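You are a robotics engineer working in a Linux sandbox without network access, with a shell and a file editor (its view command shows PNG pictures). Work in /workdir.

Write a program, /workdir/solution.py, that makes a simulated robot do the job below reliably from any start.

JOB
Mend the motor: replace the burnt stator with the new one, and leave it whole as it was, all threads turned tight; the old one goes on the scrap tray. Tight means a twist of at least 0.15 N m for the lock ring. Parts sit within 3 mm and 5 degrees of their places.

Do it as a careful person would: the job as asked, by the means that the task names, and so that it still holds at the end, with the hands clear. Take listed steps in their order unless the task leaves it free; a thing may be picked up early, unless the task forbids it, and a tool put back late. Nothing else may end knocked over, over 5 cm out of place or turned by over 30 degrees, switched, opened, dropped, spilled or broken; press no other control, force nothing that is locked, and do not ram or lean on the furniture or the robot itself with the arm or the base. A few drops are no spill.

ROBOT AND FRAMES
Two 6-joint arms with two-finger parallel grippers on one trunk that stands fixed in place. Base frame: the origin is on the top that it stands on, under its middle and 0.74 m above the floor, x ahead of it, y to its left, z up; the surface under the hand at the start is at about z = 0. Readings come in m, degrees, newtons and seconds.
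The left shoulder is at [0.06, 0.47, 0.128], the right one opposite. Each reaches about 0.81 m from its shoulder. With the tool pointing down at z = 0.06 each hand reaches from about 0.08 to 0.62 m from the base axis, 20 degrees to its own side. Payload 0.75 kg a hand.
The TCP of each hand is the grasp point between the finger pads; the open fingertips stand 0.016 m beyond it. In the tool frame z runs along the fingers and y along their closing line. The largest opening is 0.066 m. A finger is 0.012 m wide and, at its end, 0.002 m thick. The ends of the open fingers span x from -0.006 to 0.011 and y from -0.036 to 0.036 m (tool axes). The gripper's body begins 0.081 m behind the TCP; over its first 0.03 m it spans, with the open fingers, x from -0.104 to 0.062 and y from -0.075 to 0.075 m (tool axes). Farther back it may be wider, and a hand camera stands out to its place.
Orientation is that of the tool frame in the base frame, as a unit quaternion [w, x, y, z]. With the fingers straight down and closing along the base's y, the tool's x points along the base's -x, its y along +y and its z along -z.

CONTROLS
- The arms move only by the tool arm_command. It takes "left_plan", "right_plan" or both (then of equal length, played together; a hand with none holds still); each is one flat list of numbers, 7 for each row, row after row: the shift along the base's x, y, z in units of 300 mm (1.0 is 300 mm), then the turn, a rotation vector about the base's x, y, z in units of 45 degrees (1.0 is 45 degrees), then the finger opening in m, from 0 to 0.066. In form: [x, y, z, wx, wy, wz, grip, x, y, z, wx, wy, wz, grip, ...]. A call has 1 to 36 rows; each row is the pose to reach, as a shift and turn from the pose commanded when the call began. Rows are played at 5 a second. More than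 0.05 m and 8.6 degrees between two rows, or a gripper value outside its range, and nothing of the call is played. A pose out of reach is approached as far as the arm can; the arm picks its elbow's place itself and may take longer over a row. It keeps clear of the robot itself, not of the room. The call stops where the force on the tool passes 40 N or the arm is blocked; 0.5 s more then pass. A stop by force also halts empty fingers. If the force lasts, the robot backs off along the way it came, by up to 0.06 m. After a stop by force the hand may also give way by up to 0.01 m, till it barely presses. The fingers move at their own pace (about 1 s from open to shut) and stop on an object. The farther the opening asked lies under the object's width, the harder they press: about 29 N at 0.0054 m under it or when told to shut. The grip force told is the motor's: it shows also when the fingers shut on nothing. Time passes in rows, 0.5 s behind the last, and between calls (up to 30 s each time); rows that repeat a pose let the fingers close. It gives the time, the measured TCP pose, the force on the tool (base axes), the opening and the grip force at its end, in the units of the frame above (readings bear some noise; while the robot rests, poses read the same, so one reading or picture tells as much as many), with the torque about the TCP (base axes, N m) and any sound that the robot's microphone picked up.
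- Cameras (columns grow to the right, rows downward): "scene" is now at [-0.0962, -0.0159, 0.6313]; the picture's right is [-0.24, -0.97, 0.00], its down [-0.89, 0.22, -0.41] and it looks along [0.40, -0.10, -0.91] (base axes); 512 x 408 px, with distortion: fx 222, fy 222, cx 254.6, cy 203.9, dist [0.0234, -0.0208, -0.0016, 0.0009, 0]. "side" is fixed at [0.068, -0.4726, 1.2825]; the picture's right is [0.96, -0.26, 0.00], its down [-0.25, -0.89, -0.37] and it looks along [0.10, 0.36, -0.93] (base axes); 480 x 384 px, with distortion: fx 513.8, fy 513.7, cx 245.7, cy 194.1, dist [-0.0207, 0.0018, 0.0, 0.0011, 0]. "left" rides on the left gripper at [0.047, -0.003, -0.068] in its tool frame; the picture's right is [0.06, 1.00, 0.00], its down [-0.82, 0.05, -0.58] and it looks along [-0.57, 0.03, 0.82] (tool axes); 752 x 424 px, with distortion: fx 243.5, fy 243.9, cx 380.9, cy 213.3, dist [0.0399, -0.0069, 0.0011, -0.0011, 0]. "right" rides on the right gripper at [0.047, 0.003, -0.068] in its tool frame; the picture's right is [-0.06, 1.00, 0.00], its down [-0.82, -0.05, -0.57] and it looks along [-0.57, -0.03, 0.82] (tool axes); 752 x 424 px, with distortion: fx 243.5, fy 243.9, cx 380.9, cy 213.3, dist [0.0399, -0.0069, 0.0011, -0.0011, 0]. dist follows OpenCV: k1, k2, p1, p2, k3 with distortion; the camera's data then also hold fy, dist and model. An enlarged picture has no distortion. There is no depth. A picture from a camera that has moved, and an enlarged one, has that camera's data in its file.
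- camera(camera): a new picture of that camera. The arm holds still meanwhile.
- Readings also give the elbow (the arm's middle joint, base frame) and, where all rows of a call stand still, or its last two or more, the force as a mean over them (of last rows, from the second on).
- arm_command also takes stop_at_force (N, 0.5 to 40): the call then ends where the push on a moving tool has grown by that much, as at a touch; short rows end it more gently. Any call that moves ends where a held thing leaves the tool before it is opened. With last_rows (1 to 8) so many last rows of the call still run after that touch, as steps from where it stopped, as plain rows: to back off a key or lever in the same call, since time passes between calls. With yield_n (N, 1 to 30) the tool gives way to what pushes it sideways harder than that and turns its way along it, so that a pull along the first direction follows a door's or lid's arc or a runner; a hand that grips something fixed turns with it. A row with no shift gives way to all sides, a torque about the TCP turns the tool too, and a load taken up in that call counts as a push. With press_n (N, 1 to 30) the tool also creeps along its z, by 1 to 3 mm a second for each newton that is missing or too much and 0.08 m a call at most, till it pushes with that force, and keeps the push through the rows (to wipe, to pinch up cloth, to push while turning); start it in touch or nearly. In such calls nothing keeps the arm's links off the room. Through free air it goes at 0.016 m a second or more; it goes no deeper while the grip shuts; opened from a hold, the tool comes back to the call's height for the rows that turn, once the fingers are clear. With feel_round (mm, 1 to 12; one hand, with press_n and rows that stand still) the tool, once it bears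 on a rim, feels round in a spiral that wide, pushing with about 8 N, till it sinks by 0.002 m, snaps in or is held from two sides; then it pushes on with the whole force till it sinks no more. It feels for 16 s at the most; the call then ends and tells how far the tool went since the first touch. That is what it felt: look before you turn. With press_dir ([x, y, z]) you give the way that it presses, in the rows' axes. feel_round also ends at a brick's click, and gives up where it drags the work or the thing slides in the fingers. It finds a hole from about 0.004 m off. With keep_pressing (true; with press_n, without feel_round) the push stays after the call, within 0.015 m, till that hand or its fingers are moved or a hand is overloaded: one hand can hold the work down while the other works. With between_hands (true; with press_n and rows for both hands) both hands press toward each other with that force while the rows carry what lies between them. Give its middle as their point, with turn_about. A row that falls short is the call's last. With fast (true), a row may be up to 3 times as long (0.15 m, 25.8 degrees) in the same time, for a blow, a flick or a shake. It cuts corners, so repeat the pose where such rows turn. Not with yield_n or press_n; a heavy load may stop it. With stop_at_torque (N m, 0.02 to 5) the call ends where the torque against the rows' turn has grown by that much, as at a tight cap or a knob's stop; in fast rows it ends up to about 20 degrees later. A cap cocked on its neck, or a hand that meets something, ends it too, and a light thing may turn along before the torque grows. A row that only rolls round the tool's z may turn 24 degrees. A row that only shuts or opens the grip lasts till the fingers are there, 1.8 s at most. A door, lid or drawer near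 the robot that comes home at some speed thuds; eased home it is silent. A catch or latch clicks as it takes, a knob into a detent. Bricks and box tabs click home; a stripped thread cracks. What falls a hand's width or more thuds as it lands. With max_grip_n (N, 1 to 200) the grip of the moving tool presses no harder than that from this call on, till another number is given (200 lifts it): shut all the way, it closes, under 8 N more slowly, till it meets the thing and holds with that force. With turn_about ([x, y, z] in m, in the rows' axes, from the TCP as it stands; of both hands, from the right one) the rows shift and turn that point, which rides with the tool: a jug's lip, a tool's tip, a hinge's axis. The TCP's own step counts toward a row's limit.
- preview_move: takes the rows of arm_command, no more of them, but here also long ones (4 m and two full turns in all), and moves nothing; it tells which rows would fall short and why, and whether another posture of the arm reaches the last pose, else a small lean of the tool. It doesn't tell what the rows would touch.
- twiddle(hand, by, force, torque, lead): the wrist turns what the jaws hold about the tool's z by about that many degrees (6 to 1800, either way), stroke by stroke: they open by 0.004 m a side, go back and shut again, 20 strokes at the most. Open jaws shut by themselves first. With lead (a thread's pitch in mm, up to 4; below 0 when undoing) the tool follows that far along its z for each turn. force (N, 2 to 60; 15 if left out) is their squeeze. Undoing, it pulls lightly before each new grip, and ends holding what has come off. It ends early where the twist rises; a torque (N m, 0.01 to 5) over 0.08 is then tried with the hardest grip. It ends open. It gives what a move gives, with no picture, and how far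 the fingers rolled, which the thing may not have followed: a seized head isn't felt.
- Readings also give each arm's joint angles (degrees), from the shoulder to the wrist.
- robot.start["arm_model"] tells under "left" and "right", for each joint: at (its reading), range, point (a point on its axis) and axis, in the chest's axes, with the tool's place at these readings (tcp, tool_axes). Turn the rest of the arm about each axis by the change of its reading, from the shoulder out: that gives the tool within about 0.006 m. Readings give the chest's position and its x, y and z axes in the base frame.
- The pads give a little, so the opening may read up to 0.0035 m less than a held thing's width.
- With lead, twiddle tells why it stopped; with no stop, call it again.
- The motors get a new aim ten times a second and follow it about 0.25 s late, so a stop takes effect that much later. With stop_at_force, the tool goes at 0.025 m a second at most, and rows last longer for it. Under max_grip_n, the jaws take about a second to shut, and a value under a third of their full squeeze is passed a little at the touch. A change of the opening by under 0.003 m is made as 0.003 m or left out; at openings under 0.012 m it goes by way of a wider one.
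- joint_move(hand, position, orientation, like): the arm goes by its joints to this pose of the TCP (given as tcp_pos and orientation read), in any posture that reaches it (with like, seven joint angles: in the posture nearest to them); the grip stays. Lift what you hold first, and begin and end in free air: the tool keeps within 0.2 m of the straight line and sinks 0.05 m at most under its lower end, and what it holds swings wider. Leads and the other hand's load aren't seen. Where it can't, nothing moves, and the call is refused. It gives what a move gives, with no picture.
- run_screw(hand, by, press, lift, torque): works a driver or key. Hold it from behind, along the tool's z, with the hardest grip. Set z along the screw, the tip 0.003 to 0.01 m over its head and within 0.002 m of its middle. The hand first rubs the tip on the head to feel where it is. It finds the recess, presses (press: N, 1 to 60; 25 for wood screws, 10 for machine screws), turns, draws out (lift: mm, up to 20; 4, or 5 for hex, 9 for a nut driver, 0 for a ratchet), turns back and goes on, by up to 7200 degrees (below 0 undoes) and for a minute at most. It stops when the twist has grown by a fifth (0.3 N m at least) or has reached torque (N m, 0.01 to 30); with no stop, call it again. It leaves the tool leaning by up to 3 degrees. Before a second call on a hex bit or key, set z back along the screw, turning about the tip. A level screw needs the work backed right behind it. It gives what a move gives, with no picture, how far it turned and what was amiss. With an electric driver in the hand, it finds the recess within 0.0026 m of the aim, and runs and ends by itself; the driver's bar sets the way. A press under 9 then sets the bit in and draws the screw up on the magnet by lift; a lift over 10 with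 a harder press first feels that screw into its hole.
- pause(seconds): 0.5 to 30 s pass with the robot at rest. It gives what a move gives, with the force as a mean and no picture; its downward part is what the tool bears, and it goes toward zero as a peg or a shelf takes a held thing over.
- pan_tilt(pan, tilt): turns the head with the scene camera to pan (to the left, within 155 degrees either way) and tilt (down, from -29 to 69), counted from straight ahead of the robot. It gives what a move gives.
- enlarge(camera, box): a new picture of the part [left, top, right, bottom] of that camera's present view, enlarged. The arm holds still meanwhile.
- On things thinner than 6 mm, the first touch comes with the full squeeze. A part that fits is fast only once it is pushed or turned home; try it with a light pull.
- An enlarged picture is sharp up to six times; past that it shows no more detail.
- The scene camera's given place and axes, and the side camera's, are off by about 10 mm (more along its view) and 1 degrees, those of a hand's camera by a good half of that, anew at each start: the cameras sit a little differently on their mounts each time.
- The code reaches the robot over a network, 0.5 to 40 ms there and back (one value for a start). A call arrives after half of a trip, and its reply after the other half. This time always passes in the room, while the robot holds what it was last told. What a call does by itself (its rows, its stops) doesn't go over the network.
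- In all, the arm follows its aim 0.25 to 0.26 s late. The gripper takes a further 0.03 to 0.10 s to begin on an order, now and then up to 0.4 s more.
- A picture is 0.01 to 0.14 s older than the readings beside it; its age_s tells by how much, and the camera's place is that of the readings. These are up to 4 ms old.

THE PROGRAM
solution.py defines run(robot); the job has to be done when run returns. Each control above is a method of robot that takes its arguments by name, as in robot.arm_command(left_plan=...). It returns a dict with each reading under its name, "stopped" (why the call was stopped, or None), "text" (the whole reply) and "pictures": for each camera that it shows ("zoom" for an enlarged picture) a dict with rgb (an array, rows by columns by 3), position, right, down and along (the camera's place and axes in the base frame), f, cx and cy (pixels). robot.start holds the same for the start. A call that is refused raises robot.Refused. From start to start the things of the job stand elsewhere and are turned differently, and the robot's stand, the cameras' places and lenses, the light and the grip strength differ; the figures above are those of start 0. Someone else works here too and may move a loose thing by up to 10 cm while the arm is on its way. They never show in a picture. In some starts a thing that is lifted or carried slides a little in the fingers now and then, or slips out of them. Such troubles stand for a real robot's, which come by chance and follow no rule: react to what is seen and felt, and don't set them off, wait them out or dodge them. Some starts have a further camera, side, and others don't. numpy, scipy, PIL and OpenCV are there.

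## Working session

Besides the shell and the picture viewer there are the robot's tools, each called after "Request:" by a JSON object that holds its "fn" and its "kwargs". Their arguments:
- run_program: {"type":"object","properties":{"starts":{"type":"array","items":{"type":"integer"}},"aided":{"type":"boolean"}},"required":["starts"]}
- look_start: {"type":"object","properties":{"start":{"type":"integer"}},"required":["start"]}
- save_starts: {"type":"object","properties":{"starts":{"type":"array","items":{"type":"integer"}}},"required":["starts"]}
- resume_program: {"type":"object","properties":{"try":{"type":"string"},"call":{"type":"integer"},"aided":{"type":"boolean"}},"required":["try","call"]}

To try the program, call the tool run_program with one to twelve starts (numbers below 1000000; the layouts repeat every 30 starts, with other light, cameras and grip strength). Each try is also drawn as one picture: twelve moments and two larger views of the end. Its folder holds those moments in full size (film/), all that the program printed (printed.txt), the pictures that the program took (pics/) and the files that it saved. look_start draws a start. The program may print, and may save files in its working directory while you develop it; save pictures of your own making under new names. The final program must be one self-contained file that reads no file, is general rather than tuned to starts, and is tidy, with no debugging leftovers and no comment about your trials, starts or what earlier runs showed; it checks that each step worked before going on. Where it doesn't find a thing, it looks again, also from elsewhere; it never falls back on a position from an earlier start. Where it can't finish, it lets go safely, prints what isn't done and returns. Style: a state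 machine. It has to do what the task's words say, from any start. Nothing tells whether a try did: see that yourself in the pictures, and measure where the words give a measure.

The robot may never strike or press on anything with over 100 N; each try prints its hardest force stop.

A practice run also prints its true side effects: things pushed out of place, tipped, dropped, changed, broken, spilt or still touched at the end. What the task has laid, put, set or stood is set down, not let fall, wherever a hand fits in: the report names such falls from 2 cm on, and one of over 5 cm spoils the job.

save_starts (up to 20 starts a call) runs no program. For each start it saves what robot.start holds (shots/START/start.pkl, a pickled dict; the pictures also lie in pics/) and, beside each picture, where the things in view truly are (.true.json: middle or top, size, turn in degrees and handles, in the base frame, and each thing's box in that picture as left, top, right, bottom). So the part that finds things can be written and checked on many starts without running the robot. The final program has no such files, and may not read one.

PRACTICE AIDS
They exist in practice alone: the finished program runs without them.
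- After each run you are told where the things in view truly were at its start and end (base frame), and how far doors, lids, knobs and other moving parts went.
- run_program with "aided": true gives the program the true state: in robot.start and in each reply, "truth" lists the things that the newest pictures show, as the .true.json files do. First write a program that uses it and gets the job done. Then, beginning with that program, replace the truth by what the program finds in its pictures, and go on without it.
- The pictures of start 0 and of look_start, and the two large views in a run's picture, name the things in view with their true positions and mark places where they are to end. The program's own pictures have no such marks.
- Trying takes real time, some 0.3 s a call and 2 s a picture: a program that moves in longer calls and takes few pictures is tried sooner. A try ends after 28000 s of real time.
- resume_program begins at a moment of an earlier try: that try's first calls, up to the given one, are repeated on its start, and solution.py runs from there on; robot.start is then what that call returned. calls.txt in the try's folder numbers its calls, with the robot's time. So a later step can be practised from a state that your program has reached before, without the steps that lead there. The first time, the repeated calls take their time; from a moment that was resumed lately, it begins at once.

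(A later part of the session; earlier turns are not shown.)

```bash
cd /workdir && ls && wc -l src/*.py && cat dev.sh build.sh harness.py && mkdir -p old/v4 && cp src/*.py old/v4/
```

```text
__pycache__
build.sh
dev.sh
devhelp.py
dv.py
e.py
geo19.pkl
harness.py
keep.pkl
lib0.py
montage.py
old
pics
play010.pkl
runs
shots
solution.py
src
start0
t_fing.py
t_geo.py
t_geo2.py
t_geo3.py
t_geo4.py
t_keep.py
t_kin.py
t_leaf.py
t_maps.py
t_room.py
t_scene.py
t_servo.py
t_servo2.py
t_servo3.py
t_sweep.py
t_top.py
t_x.py
v
   65 src/a_geom.py
   91 src/b_view.py
  233 src/c_fit.py
   44 src/d_fingers.py
   51 src/e_kin.py
  260 src/f_arm.py
  301 src/g_things.py
  202 src/h_room.py
  109 src/i_sight.py
  440 src/j_job.py
 1796 total
#!/bin/bash
# usage: dev.sh STOP MAXTRY [RUN CALL] [extra files]
cd /workdir; R=None; [ -n "$3" ] && [ "$3" != "-" ] && R="('$3',$4)"
(cat src/*.py harness.py "${@:5}"; echo "STOP='$1'; MAXTRY=$2; RESUME=$R") > solution.py; python3 -m py_compile solution.py
#!/bin/bash
cd /workdir; cat src/*.py "$@" > solution.py; python3 -m py_compile solution.py


# ================= development harness
import pickle, io, time, glob, os, traceback
np.set_printoptions(precision=4, suppress=True, linewidth=200)
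_print=print
def print(*a,**k):
    with open('log.txt','a') as f: _print(*a,**k,file=f)
    if a and str(a[0]).startswith(('Trying','Not done','!')): _print(*a,**k)
H=dict(robot=None,calls=0,truth={},fits=[])
class Counting:
    def __init__(s,robot): s.r=robot; s.start=robot.start; s.Refused=robot.Refused
    def __getattr__(s,name):
        def f(**kw):
            H['calls']+=1; r=getattr(s.r,name)(**kw)
            if isinstance(r.get('truth'),list):
                for t in r['truth']:
                    if 'centre' in t: H['truth'][t['name']]=t
            if 'time' in r: H['t']=r['time']
            for l in r.get('text','').split('\n'):
                if l.startswith(('heard','stopped')) or 'out of reach' in l: print(f"      [{H['calls']}] {l[:200]} {r.get('heard')!r}")
            return r
        return f
class Pk(pickle.Pickler):
    def persistent_id(s,o):
        if o is H['robot']: return 'robot'
        if isinstance(o,type) and globals().get(o.__name__) is o: return o.__name__
class Unpk(pickle.Unpickler):
    def persistent_load(s,p): return H['robot'] if p=='robot' else globals()[p]
def keep(job,tag):
    tr=job.trouble; job.trouble=None
    Pk(open(f"job_{H['calls']}_{tag}.pkl",'wb')).dump((job,tr and (str(tr),getattr(tr,'thing',None)))); job.trouble=tr
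def mm(v): return (np.asarray(v)*1000).round(1)
def brief(a):
    T=a.pose(); s=f"{a.name[0]} tip={mm(a.tip())} roll={a.roll(T):.0f} lean={np.degrees(rotvec(turn(EZ,-yaw_of(T))@T@inv(DOWN)))[:2].round(1)} F={a.force} w={a.opening}"
    if a.held: s+=f' part={mm(a.held.place)} lean {lean(a.held.pose):.1f} yaw {a.held.yaw:.1f}'
    return s
def spy(cls,name,after,before=None):
    orig=getattr(cls,name)
    def f(*a,**k):
        pre=before(*a,**k) if before else None
        H['fits']=[] if cls is Sight and (name!='hold' or len(a)<3) else H['fits']
        r=orig(*a,**k); s=after(pre,r,*a,**k)
        if s: print(f"  [{H['calls']}] {name}: {s}")
        return r
    setattr(cls,name,f)
_refine=refine
def refine(views,model,*a,**k):
    f=_refine(views,model,*a,**k); H['fits'].append(f); H['views']=views; return f
def shares(): return f"{max([f.share() for f in H['fits'][-3:]],default=0):.2f}/{len(H['fits'])}"
REC=[]
def rec(tag,eye,thing,pre):
    if H.get('record') and 'views' in H:
        REC.append(dict(tag=tag,call=H['calls'],hand=eye.name,thing=type(thing).__name__,pre=pre,pose=thing.pose,cam=eye.camera(),tic=getattr(eye,'tool_in_camera',None),opening=getattr(eye,'opening',0),
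            room={type(t).__name__:t.pose for t in H['job'].room.things()}))
        pickle.dump(REC,open('rec.pkl','wb'))
def th(t): return f'{t.name} '+('-' if t.pose is None else f'{mm(t.place)} yaw {t.yaw:.1f}')
def cp(t): return None if t.pose is None else t.pose.copy()
def mv(p,t): return '' if p is None else f'moved {mm(t.place-p[:3,3])}'
spy(Sight,'search',lambda p,r,s,eye,v,t,*a,**k:(rec('search',eye,t,p),f'{eye.name} {bool(r)} {shares()} {th(t)} {mv(p,t)}')[1],lambda s,eye,v,t,*a,**k:cp(t))
spy(Sight,'locate',lambda p,r,s,a,t,*x:(rec('locate',a,t,p),f'{r} {shares()} {th(t)} {mv(p,t)}')[1],lambda s,a,t,*x:cp(t))
spy(Sight,'fingers',lambda p,r,s,a:f'{a.name} {r.share():.2f} {mm(difference(r.pose,p)[:3])}',lambda s,a:a.tool_in_camera)
spy(Sight,'stand',lambda p,r,s,a,*x:(rec('stand',a,s.room.stand,p),f"{[f for f in H['fits'] if 'plate' in f.names or 'socket' in f.names][-1].share():.2f}/{len(H['fits'])} corr {mm(difference(a.pose(),p)[:3])} {np.degrees(difference(a.pose(),p)[3:]).round(1)} {th(s.room.stand)}")[1],lambda s,a,*x:a.pose())
spy(Sight,'hold',lambda p,r,s,a,*x:None if x and len(x[0])<2 and H['fits'][-1].share()>.7 else (rec('hold',a,a.held,p),f"{H['fits'][-1].share():.2f} {mm(difference(a.hold,p)[:3])} {np.degrees(difference(a.hold,p)[3:]).round(1)} {brief(a)}")[1],lambda s,a,*x:a.hold)
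spy(Worker,'fly',lambda p,r,s,a,g:f'miss {mm(a.miss(g)[:3])} '+brief(a))
spy(Worker,'grip',lambda p,r,s,a,part,side,tilt:f'tilt {tilt} hold {mm(apply(a.hold,part.grip*EZ)-TIP)} '+brief(a))
spy(Worker,'release',lambda p,r,s,a,h:p,lambda s,a,h:brief(a))
def trace(a): H['trace'].append(f"{a.held.place[2]*1000:.1f}:{a.force[2]:.0f}" if a.held else '')
_play=Arm.play
def play(a,*x,**k):
    r=_play(a,*x,**k)
    if H.get('mode')=='feel' and a.held: H['trace'].append(f"{a.held.place[2]*1000:.1f}:{a.force[2]:.0f}")
    if H.get('mode')=='enter' and a.held: e=mm(a.held.place-H['job'].room.stand.place-a.held.entry*EZ); H['trace'].append(f"({e[0]},{e[1]},{e[2]}){a.force[2]:.0f}")
    return r
Arm.play=play
def begin(m):
    def f(*a,**k): H['mode']=m; H['trace']=[]
    return f
def end(p,r,*a,**k): H['mode']=None; return f'{r} '+' '.join(H['trace'])
spy(Arm,'feel',end,begin('feel')); spy(Worker,'enter',end,begin('enter'))
_twist=Worker.twist
def twist(s,a,start,angles,l):
    r=_twist(s,a,start,angles,l); print(f"{angles[-1]:.0f}:{a.torque[2]:.2f}/{r*1000:.1f}",end=' '); return r
Worker.twist=twist
def run(robot):
    R=H['robot']=Counting(robot); H['record']=True
    if RESUME:
        job,tr=Unpk(open(glob.glob(f'/workdir/runs/{RESUME[0]}/job_{RESUME[1]}_*.pkl')[0],'rb')).load(); H['calls']=RESUME[1]
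        for a in job.arms: a.snapped=False
        if tr: job.trouble=Lost(tr[1]) if tr[1] else Trouble(tr[0])
    else: job=Job(R)
    H['job']=job; t0=time.time()
    if 'custom' in globals(): return custom(job)
    while job.state is not State.END and job.state.name!=STOP and job.attempts<MAXTRY:
        print(f"== {job.state.name} call {H['calls']} t={H.get('t')} real {time.time()-t0:.0f}s cpu {time.process_time():.0f}s"); job.advance(); keep(job,job.state.name)
    print(f"!== {job.state.name} call {H['calls']} t={H.get('t')} real {time.time()-t0:.0f}s cpu {time.process_time():.0f}s")
    for t in job.room.things(): print('  believed',th(t))
```

```bash
cd /workdir && cat src/j_job.py
```

```text
# ---------------------------------------------------------------- what the hands can do

HOVER = 0.05
WHOLE_TABLE = np.array([0.3, 0.0, 0.0]), (0.36, 0.6)


class Worker:
    def __init__(self, robot):
        self.robot, self.head = robot, Head(robot)
        self.arms = self.left, self.right = Arm(robot, "left"), Arm(robot, "right")
        self.room = Room([arm.chain.shoulder for arm in self.arms])
        self.sight, self.busy = Sight(self.room), set(self.arms)

    def travel(self, arm, goal):
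        """Goes straight up, over whatever is in the way, and straight down to a goal. The other arm makes room."""
        for other in self.busy - {arm}:
            self.rest(other)
        self.busy.add(arm)
        self.fly(arm, goal)

    def fly(self, arm, goal):
        way = self.room.way(arm, arm.pose(), goal, arm.held, arm.hold)[1]
        for leg in ([arm.pose(), way[0]], way, [way[-1], goal]):
            if np.abs(leg[-1] - leg[0]).max() > 0.002:
                arm.follow([pose for a, b in zip(leg, leg[1:]) for pose in arm.line(a, b, 0.025)])

    def rest(self, arm):
        """Takes a hand to straight ahead of its shoulder, where it is out of the way and hides nothing."""
        if arm in self.busy:
            place = arm.chain.shoulder * (1, 1, 0) + (0.31, 0, max(0.25, arm.tip()[2] * (not arm.anchored)))
            level = turn(EZ, -yaw_of(arm.pose())) @ frame(arm.pose()[:3, :3]) if arm.held else DOWN
            self.fly(arm, shift(*place) @ level @ shift(*-TIP))
            self.busy.remove(arm)

    def nearer_arm(self, place):
        return min(self.arms, key=lambda arm: np.linalg.norm(place - arm.chain.shoulder))

    def view_pose(self, arm, place, height, aback=0.0):
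        """A pose from which the hand's camera sees a place, as near over it as the arm reaches with ease."""
        way = heading(place - arm.chain.shoulder)
        poses = [hand_pose(place * (1, 1, 0) + height * EZ - back * toward(way), way, tilt)
                 for back in aback + np.arange(0, 0.17, 0.04) for tilt in (0, 10, 20)]
        return max(poses, key=lambda pose: min(arm.reach(pose), 0.02))

    def overview(self, pan=0):
        for arm in self.arms:
            self.rest(arm)
        self.robot.pan_tilt(pan=pan, tilt=58)
        return self.head.look()

    def find(self, thing):
        """Searches the whole table for a thing: with the head, then with the hands' cameras."""
        for pan in (0, 20, -20):
            if self.sight.search(self.head, self.overview(pan), thing, *WHOLE_TABLE):
                return
        places = [np.array([x, y, 0.0]) for y in (0.0, 0.2, 0.42, -0.2, -0.42) for x in (0.15, 0.33) if x > abs(y) / 2]
        if thing.pose is not None:
            places = [thing.place * (1, 1, 0)] + sorted(places, key=lambda place: np.linalg.norm(place - thing.place))
        for place in places:
            arm = self.nearer_arm(place)
            if not arm.held:
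                arm.set_grip(OPEN)
                self.travel(arm, self.view_pose(arm, place, 0.2))
                if self.sight.search(arm, arm.look(), thing, place, (0.2, 0.2), 2):
                    return
        raise Trouble(f"the {thing.name} isn't seen anywhere")

    def calibrate(self, arm):
        """Measures how a hand's camera sits, turning the hand till the fingers stand out against the table."""
        self.rest(arm)
        self.busy.add(arm)
        fits, place = [], arm.tip()
        for yaw in (60, 100, 20):
            arm.move(hand_pose(place, -np.sign(place[1]) * yaw))
            fits.append(self.sight.fingers(arm))
            if fits[-1].share() > 0.9:
                break
        best = max(fits, key=Fit.share)
        if best.share() < 0.7:
            raise Trouble(f"the {arm.name} camera doesn't make out its fingers")
        arm.tool_in_camera = best.pose

    def anchor(self, arm):
        """Calibrates an arm on the stand before its first work."""
        if not arm.anchored:
            self.travel(arm, self.view_pose(arm, self.room.stand.place, 0.21))
            self.sight.stand(arm)

    def examine(self, arm, part):
        """Measures where a part is from close by. Tells whether it was seen."""
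        if not self.room.on_stand(part):
            return self.sight.locate(arm, part)
        views = self.sight.stand(arm, apply(part.pose, part.detail))
        return self.sight.locate(arm, part, views)

    def holder(self, part):
        return next((arm for arm in self.arms if arm.held is part), None)

    def take(self, part, then=None):
        """Grips a part where it is now, and pulls it clear if that is on the stand. Gives the arm that has it."""
        arm = self.holder(part)
        if not arm:
            arm = self.room.best_arm(self.arms, part, then)
            self.grip(arm, part, *self.approach(arm, part, then))
        if self.room.on_stand(part):
            arm.move(raised(arm.pose(), part.entry + 0.008 - part.place[2]), 0.004)
        return arm

    def approach(self, arm, part, then=None):
        """Brings the open hand over a part, following it if it has been moved. Gives the side and tilt to take it by."""
        self.anchor(arm)
        arm.set_grip(OPEN)
        for _ in range(4):
            side, tilt = self.room.best_grasp(arm, part, then)[1:]
            planned = grasp(part, part.pose, side, tilt)
            self.travel(arm, raised(planned, HOVER))
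            if self.room.on_stand(part):
                self.sight.note_turn(arm, self.sight.stand(arm), part)
            elif not self.sight.search(arm, arm.look(), part, part.place, (0.13, 0.13), 2):
                raise Lost(part)
            change = difference(grasp(part, part.pose, side, tilt), planned)
            if np.linalg.norm(change[:3]) < 0.02 and abs(change[5]) < np.radians(16):
                return side, tilt
        raise Trouble(f"the {part.name} doesn't stay in one place")

    def grip(self, arm, part, side, tilt):
        """From over a part: looks once more, brings the fingers round it and shuts them."""
        arm.set_grip(part.width + 0.014)
        arm.move(raised(grasp(part, part.pose, side, tilt), part.top - part.grip + 0.008), 0.015)
        yaw = part.yaw + side
        if not self.examine(arm, part) and not self.room.on_stand(part):
            raise Lost(part)
        target = grasp(part, part.pose, side if part.repeat > 30 else yaw - part.yaw, tilt)
        arm.move(target, 0.008)
        arm.settle(target)
        if np.linalg.norm(arm.miss(target)[:3]) > 0.004:
            raise Trouble(f"the fingers don't get round the {part.name}")
        arm.set_grip(0.0)
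        if not arm.holds(part):
            raise Trouble(f"the fingers shut to {arm.opening / MM:.0f} mm, which isn't the {part.name}")
        arm.held, arm.hold = part, inv(arm.pose()) @ part.pose

    def release(self, arm, height):
        """Opens the fingers a little and draws the hand up."""
        part, arm.held = arm.held, None
        part.pose = upright(part.pose)
        arm.set_grip(part.width + 0.014)
        arm.move(raised(arm.pose(), height), 0.008)

    def set_down(self, arm, pose):
        """From over a pose: lowers the held part till it stands there, lets go and checks that it does."""
        part = arm.held
        self.sight.hold(arm)
        arm.move(raised(pose, 0.012) @ inv(arm.hold), 0.01)
        if not arm.feel(-1, 3.0, 0.034):
            raise Trouble(f"nothing bears the {part.name} where it was to stand")
        arm.relax()
        self.release(arm, part.top - part.grip + 0.015)
        if not self.sight.locate(arm, part):
            raise Lost(part)

    def put_by(self, arm):
        pose = self.room.parking(arm, arm.held, arm.hold)[1]
        if pose is None:
            raise Trouble(f"there is no room on the table for the {arm.held.name}")
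        self.travel(arm, raised(pose, MARGIN) @ inv(arm.hold))
        self.set_down(arm, pose)

    def put_on_tray(self, arm):
        tray = self.room.scrap
        for _ in range(4):
            place = tray.place
            self.travel(arm, self.view_pose(arm, place, 0.13, 0.03))
            if not self.sight.search(arm, arm.look(), tray, place, (0.13, 0.13), 2):
                raise Lost(tray)
            if np.linalg.norm(tray.place - place) < 0.025:
                pose = self.room.best_drop(arm, arm.held, arm.hold)[1]
                self.travel(arm, raised(pose, HOVER + 0.01) @ inv(arm.hold))
                return self.set_down(arm, pose)
        raise Trouble("the scrap tray doesn't stay in one place")

    def mount(self, arm):
        """Puts the held part on the stand, pushes it as far as it goes and lets go."""
        part, stand = arm.held, self.room.stand
        seat = inv(stand.pose) @ self.room.best_seat(arm, part, arm.hold)[1]

        def at(height):
            return raised(stand.pose @ seat, height - part.seat) @ inv(arm.hold)

        def look():
            detail = np.concatenate([apply(pose, part.detail) for pose in (part.pose, stand.pose @ seat)])
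            self.sight.stand(arm, detail)

        for _ in range(3):
            self.travel(arm, at(part.seat + part.lift))
            look()
            if np.hypot(*(part.place - stand.place)[:2]) < 0.015:
                break
        arm.move(at(part.seat + part.lift))
        for _ in range(4):
            arm.move(at(part.entry + 0.01), 0.01)
            look()
            arm.settle(at(part.entry + 0.007), arm.hold[:3, 3], within=0.001, height=0.003, tries=3)
            look()
            if self.enter(arm, at(part.entry)):
                break
            arm.move(raised(arm.pose(), 0.008), 0.004)
        else:
            raise Trouble(f"the {part.name} doesn't find its way onto the stand")
        arm.feel(-1, part.push, part.entry - part.seat + 0.05)
        arm.relax()
        self.release(arm, part.top - part.grip + 0.012)
        if part.snaps and not arm.snapped:
            raise Trouble(f"the {part.name} wasn't heard to snap home")

    def enter(self, arm, target):
        """Lowers the held part past the stand's entry, steering it all the way. Tells whether it went in."""
        part, blocked = arm.held, 0
        for _ in range(24):
            miss = arm.miss(target, arm.hold[:3, 3])
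            if miss[2] > 0.004:
                return True
            height, drop = part.place[2], blocked % 2 == 0 and np.hypot(*miss[:2]) < 0.0008 + 0.3 * max(-miss[2], 0)
            arm.steer(target, arm.hold[:3, 3], 0.002 * drop)
            blocked = blocked + 1 if height - part.place[2] < 0.0005 and (drop or blocked % 2) else 0
            if blocked > 8:
                break
        return False

    def check_seat(self, arm, part, height):
        """Looks whether a part sits on the stand, no higher than it should."""
        part.pose[:2, 3] = self.room.stand.place[:2]
        if not self.examine(arm, part) or not self.room.on_stand(part):
            raise Lost(part)
        if part.place[2] > height + 0.0013:
            raise Trouble(f"the {part.name} sits {(part.place[2] - height) / MM:.1f} mm too high")

    def grip_ring(self, arm, roll):
        """Takes a fresh grip on the ring on the stand, with the wrist rolled for a stroke."""
        ring = self.room.ring
        self.grip(arm, ring, heading(ring.place - arm.chain.shoulder) + roll - ring.yaw, 0)

    def twist(self, arm, start, angles, lean_on):
        """Turns the hand from its pose at the grip about the thread, following the pitch and leaning along it."""
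        axis = shift(*self.room.stand.place)
        way = arm.solve([axis @ turn(EZ, angle) @ inv(axis) @ raised(start, Ring.pitch * angle / 360 + lean_on)
                         for angle in angles])
        arm.play(way, onward=True)
        return np.hypot(*(arm.held.place - self.room.stand.place)[:2])

    def unscrew(self, arm):
        """Turns the ring, stroke by stroke, till a light pull lifts it off."""
        ring = self.room.ring
        self.approach(arm, ring)
        for _ in range(8):
            self.grip_ring(arm, -150)
            start, last = arm.pose(), ring.place[2] > ring.thread_start - 0.001
            for angles in np.split(np.arange(7.5, 301, 7.5), 4):
                if self.twist(arm, start, angles, 0.001) > 0.004:
                    break
            if last:
                arm.feel(1, 5.0, 0.008)
            if ring.place[2] > ring.thread_start + 0.003:
                return
            self.release(arm, 0.008)
        raise Trouble("the lock ring doesn't come off its thread")

    def screw_tight(self, arm):
        """Runs the ring down and goes on till the twist, less the wrist's own friction, is well above tight."""
        ring = self.room.ring
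        self.approach(arm, ring)
        start, readings = arm.pose(), []
        for step in range(1, 6):
            arm.play(arm.solve([start @ turn(EZ, 3 * step)]) * 2, onward=step > 1)
            readings.append(arm.torque[2])
        friction, twists = np.mean(readings[1:]), [0.0, 0.0]
        for _ in range(9):
            self.grip_ring(arm, 150)
            start, angle, slow = arm.pose(), 0, 0
            while angle < 300 and slow < 16 and sorted(twists)[-2] < 0.24:
                step = 3 if slow else 10
                off = self.twist(arm, start, [-angle - step / 2, -angle - step], -0.0015)
                angle += step
                twists.append(arm.torque[2] - friction)
                slow = slow + 1 if max(twists[-7 if slow else -1:]) > 0.13 else 0
                if off > 0.0035:
                    break
            self.release(arm, 0.008)
            if sorted(twists)[-2] >= 0.24 or sum(twist > 0.19 for twist in twists) >= 8:
                return
        raise Trouble(f"the lock ring took a twist of only {sorted(twists)[-2]:.2f} N m")


# ---------------------------------------------------------------- the job, as a state machine

class State(enum.Enum):
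    SURVEY = "find the things"
    GUARD_OFF = "take the guard off"
    ROTOR_OFF = "pull the rotor off"
    RING_OFF = "unscrew the lock ring"
    SCRAP_STATOR = "put the burnt stator on the scrap tray"
    FIT_STATOR = "fit the new stator"
    RING_ON = "put the lock ring on"
    TIGHTEN = "turn the lock ring tight"
    ROTOR_ON = "push the rotor on"
    GUARD_ON = "push the guard on"
    WITHDRAW = "take the hands away"
    RECOVER = "get back to a safe pose"
    GIVE_UP = "let go"
    END = "end"


STEPS = list(State)[:list(State).index(State.RECOVER)]
ATTEMPTS = 6


class Job(Worker):
    """Each state has the method of its name, which starts from wherever things are and checks its own result."""

    def __init__(self, robot):
        super().__init__(robot)
        self.state = self.step = State.SURVEY
        self.trouble, self.attempts = None, 0

    def advance(self):
        """Carries out the present state and goes over to the next."""
        state = self.state
        try:
            getattr(self, state.name.lower())()
        except Trouble as trouble:
            print(f"Trying to {state.value}: {trouble}.")
            self.trouble, self.attempts = trouble, self.attempts + 1
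            following = State.RECOVER if self.attempts < ATTEMPTS else State.GIVE_UP
        else:
            following = self.step
            if state is self.step:
                following = self.step = (STEPS + [State.END])[STEPS.index(state) + 1]
                self.attempts = 0
        self.state = State.END if state is State.GIVE_UP else following

    def survey(self):
        room, head = self.room, self.head
        for arm in self.arms:
            self.calibrate(arm)
        view = self.overview()
        fit = self.sight.search(head, view, room.stand, *WHOLE_TABLE)
        if fit:
            head.error = inv(head.told) @ room.stand.pose @ inv(fit.pose)
        else:
            self.find(room.stand)
            view = self.overview()
        for part in (room.guard, room.rotor, room.ring, room.old):
            part.pose = room.seat(part)
        self.sight.note_turn(head, [view], room.rotor)
        room.rotor.home_yaw = room.rotor.yaw - room.stand.yaw
        for thing in (room.scrap, room.new):
            if not self.sight.search(head, view, thing, *WHOLE_TABLE):
                self.find(thing)
                view = self.overview()
            room.leaflet.pose = find_leaflet(view, head.camera(), room.obstacles(room.leaflet, robot=False))[1]
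        room.spares.pose = shift(*room.new.place * (1, 1, 0))
        room.table = table_outline(view, head.camera(), room.obstacles(room.leaflet, robot=False))

    def guard_off(self):
        self.put_by(self.take(self.room.guard))

    def rotor_off(self):
        self.put_by(self.take(self.room.rotor))

    def ring_off(self):
        ring = self.room.ring
        if self.room.on_stand(ring) and not self.holder(ring):
            self.unscrew(self.nearer_arm(ring.place))
        self.put_by(self.take(ring))

    def scrap_stator(self):
        self.put_on_tray(self.take(self.room.old, self.room.best_drop))

    def refit(self, part, height):
        arm = self.take(part, self.room.best_seat)
        self.mount(arm)
        self.check_seat(arm, part, height)

    def fit_stator(self):
        self.refit(self.room.new, NewStator.seat)

    def ring_on(self):
        self.refit(self.room.ring, Ring.thread_start)

    def tighten(self):
        arm = self.nearer_arm(self.room.stand.place)
        self.screw_tight(arm)
        self.check_seat(arm, self.room.ring, Ring.seat)

    def rotor_on(self):
        self.refit(self.room.rotor, Rotor.seat)

    def guard_on(self):
        self.refit(self.room.guard, Guard.seat)

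    def withdraw(self):
        for arm in self.arms:
            self.rest(arm)

    def recover(self):
        """Frees the hands from what they may be caught on, and finds again what was lost."""
        lost = [self.trouble.thing] if isinstance(self.trouble, Lost) else []
        for arm in self.busy:
            arm.call("pause", seconds=1.0)
            part = arm.held
            if part and not arm.holds(part):
                arm.held = None
                lost.append(part)
            if arm.held and self.room.on_stand(part):
                arm.relax()
                self.release(arm, 0.03)
            else:
                if not arm.held:
                    arm.set_grip(min(OPEN, max(arm.opening + 0.012, 0.035)))
                arm.move(raised(arm.pose(), 0.03 * (arm.tip()[2] < 0.2)), 0.01)
        for thing in lost:
            self.find(thing)

    def give_up(self):
        print("Not done: " + "; ".join(step.value for step in STEPS[STEPS.index(self.step):-1]) + ".")
        for arm in self.arms:
            if arm.held and arm.holds(arm.held):
                if self.room.on_stand(arm.held):
                    self.release(arm, 0.03)
                else:
                    self.put_by(arm)
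        self.withdraw()


def run(robot):
    job = Job(robot)
    while job.state is not State.END:
        job.advance()
```

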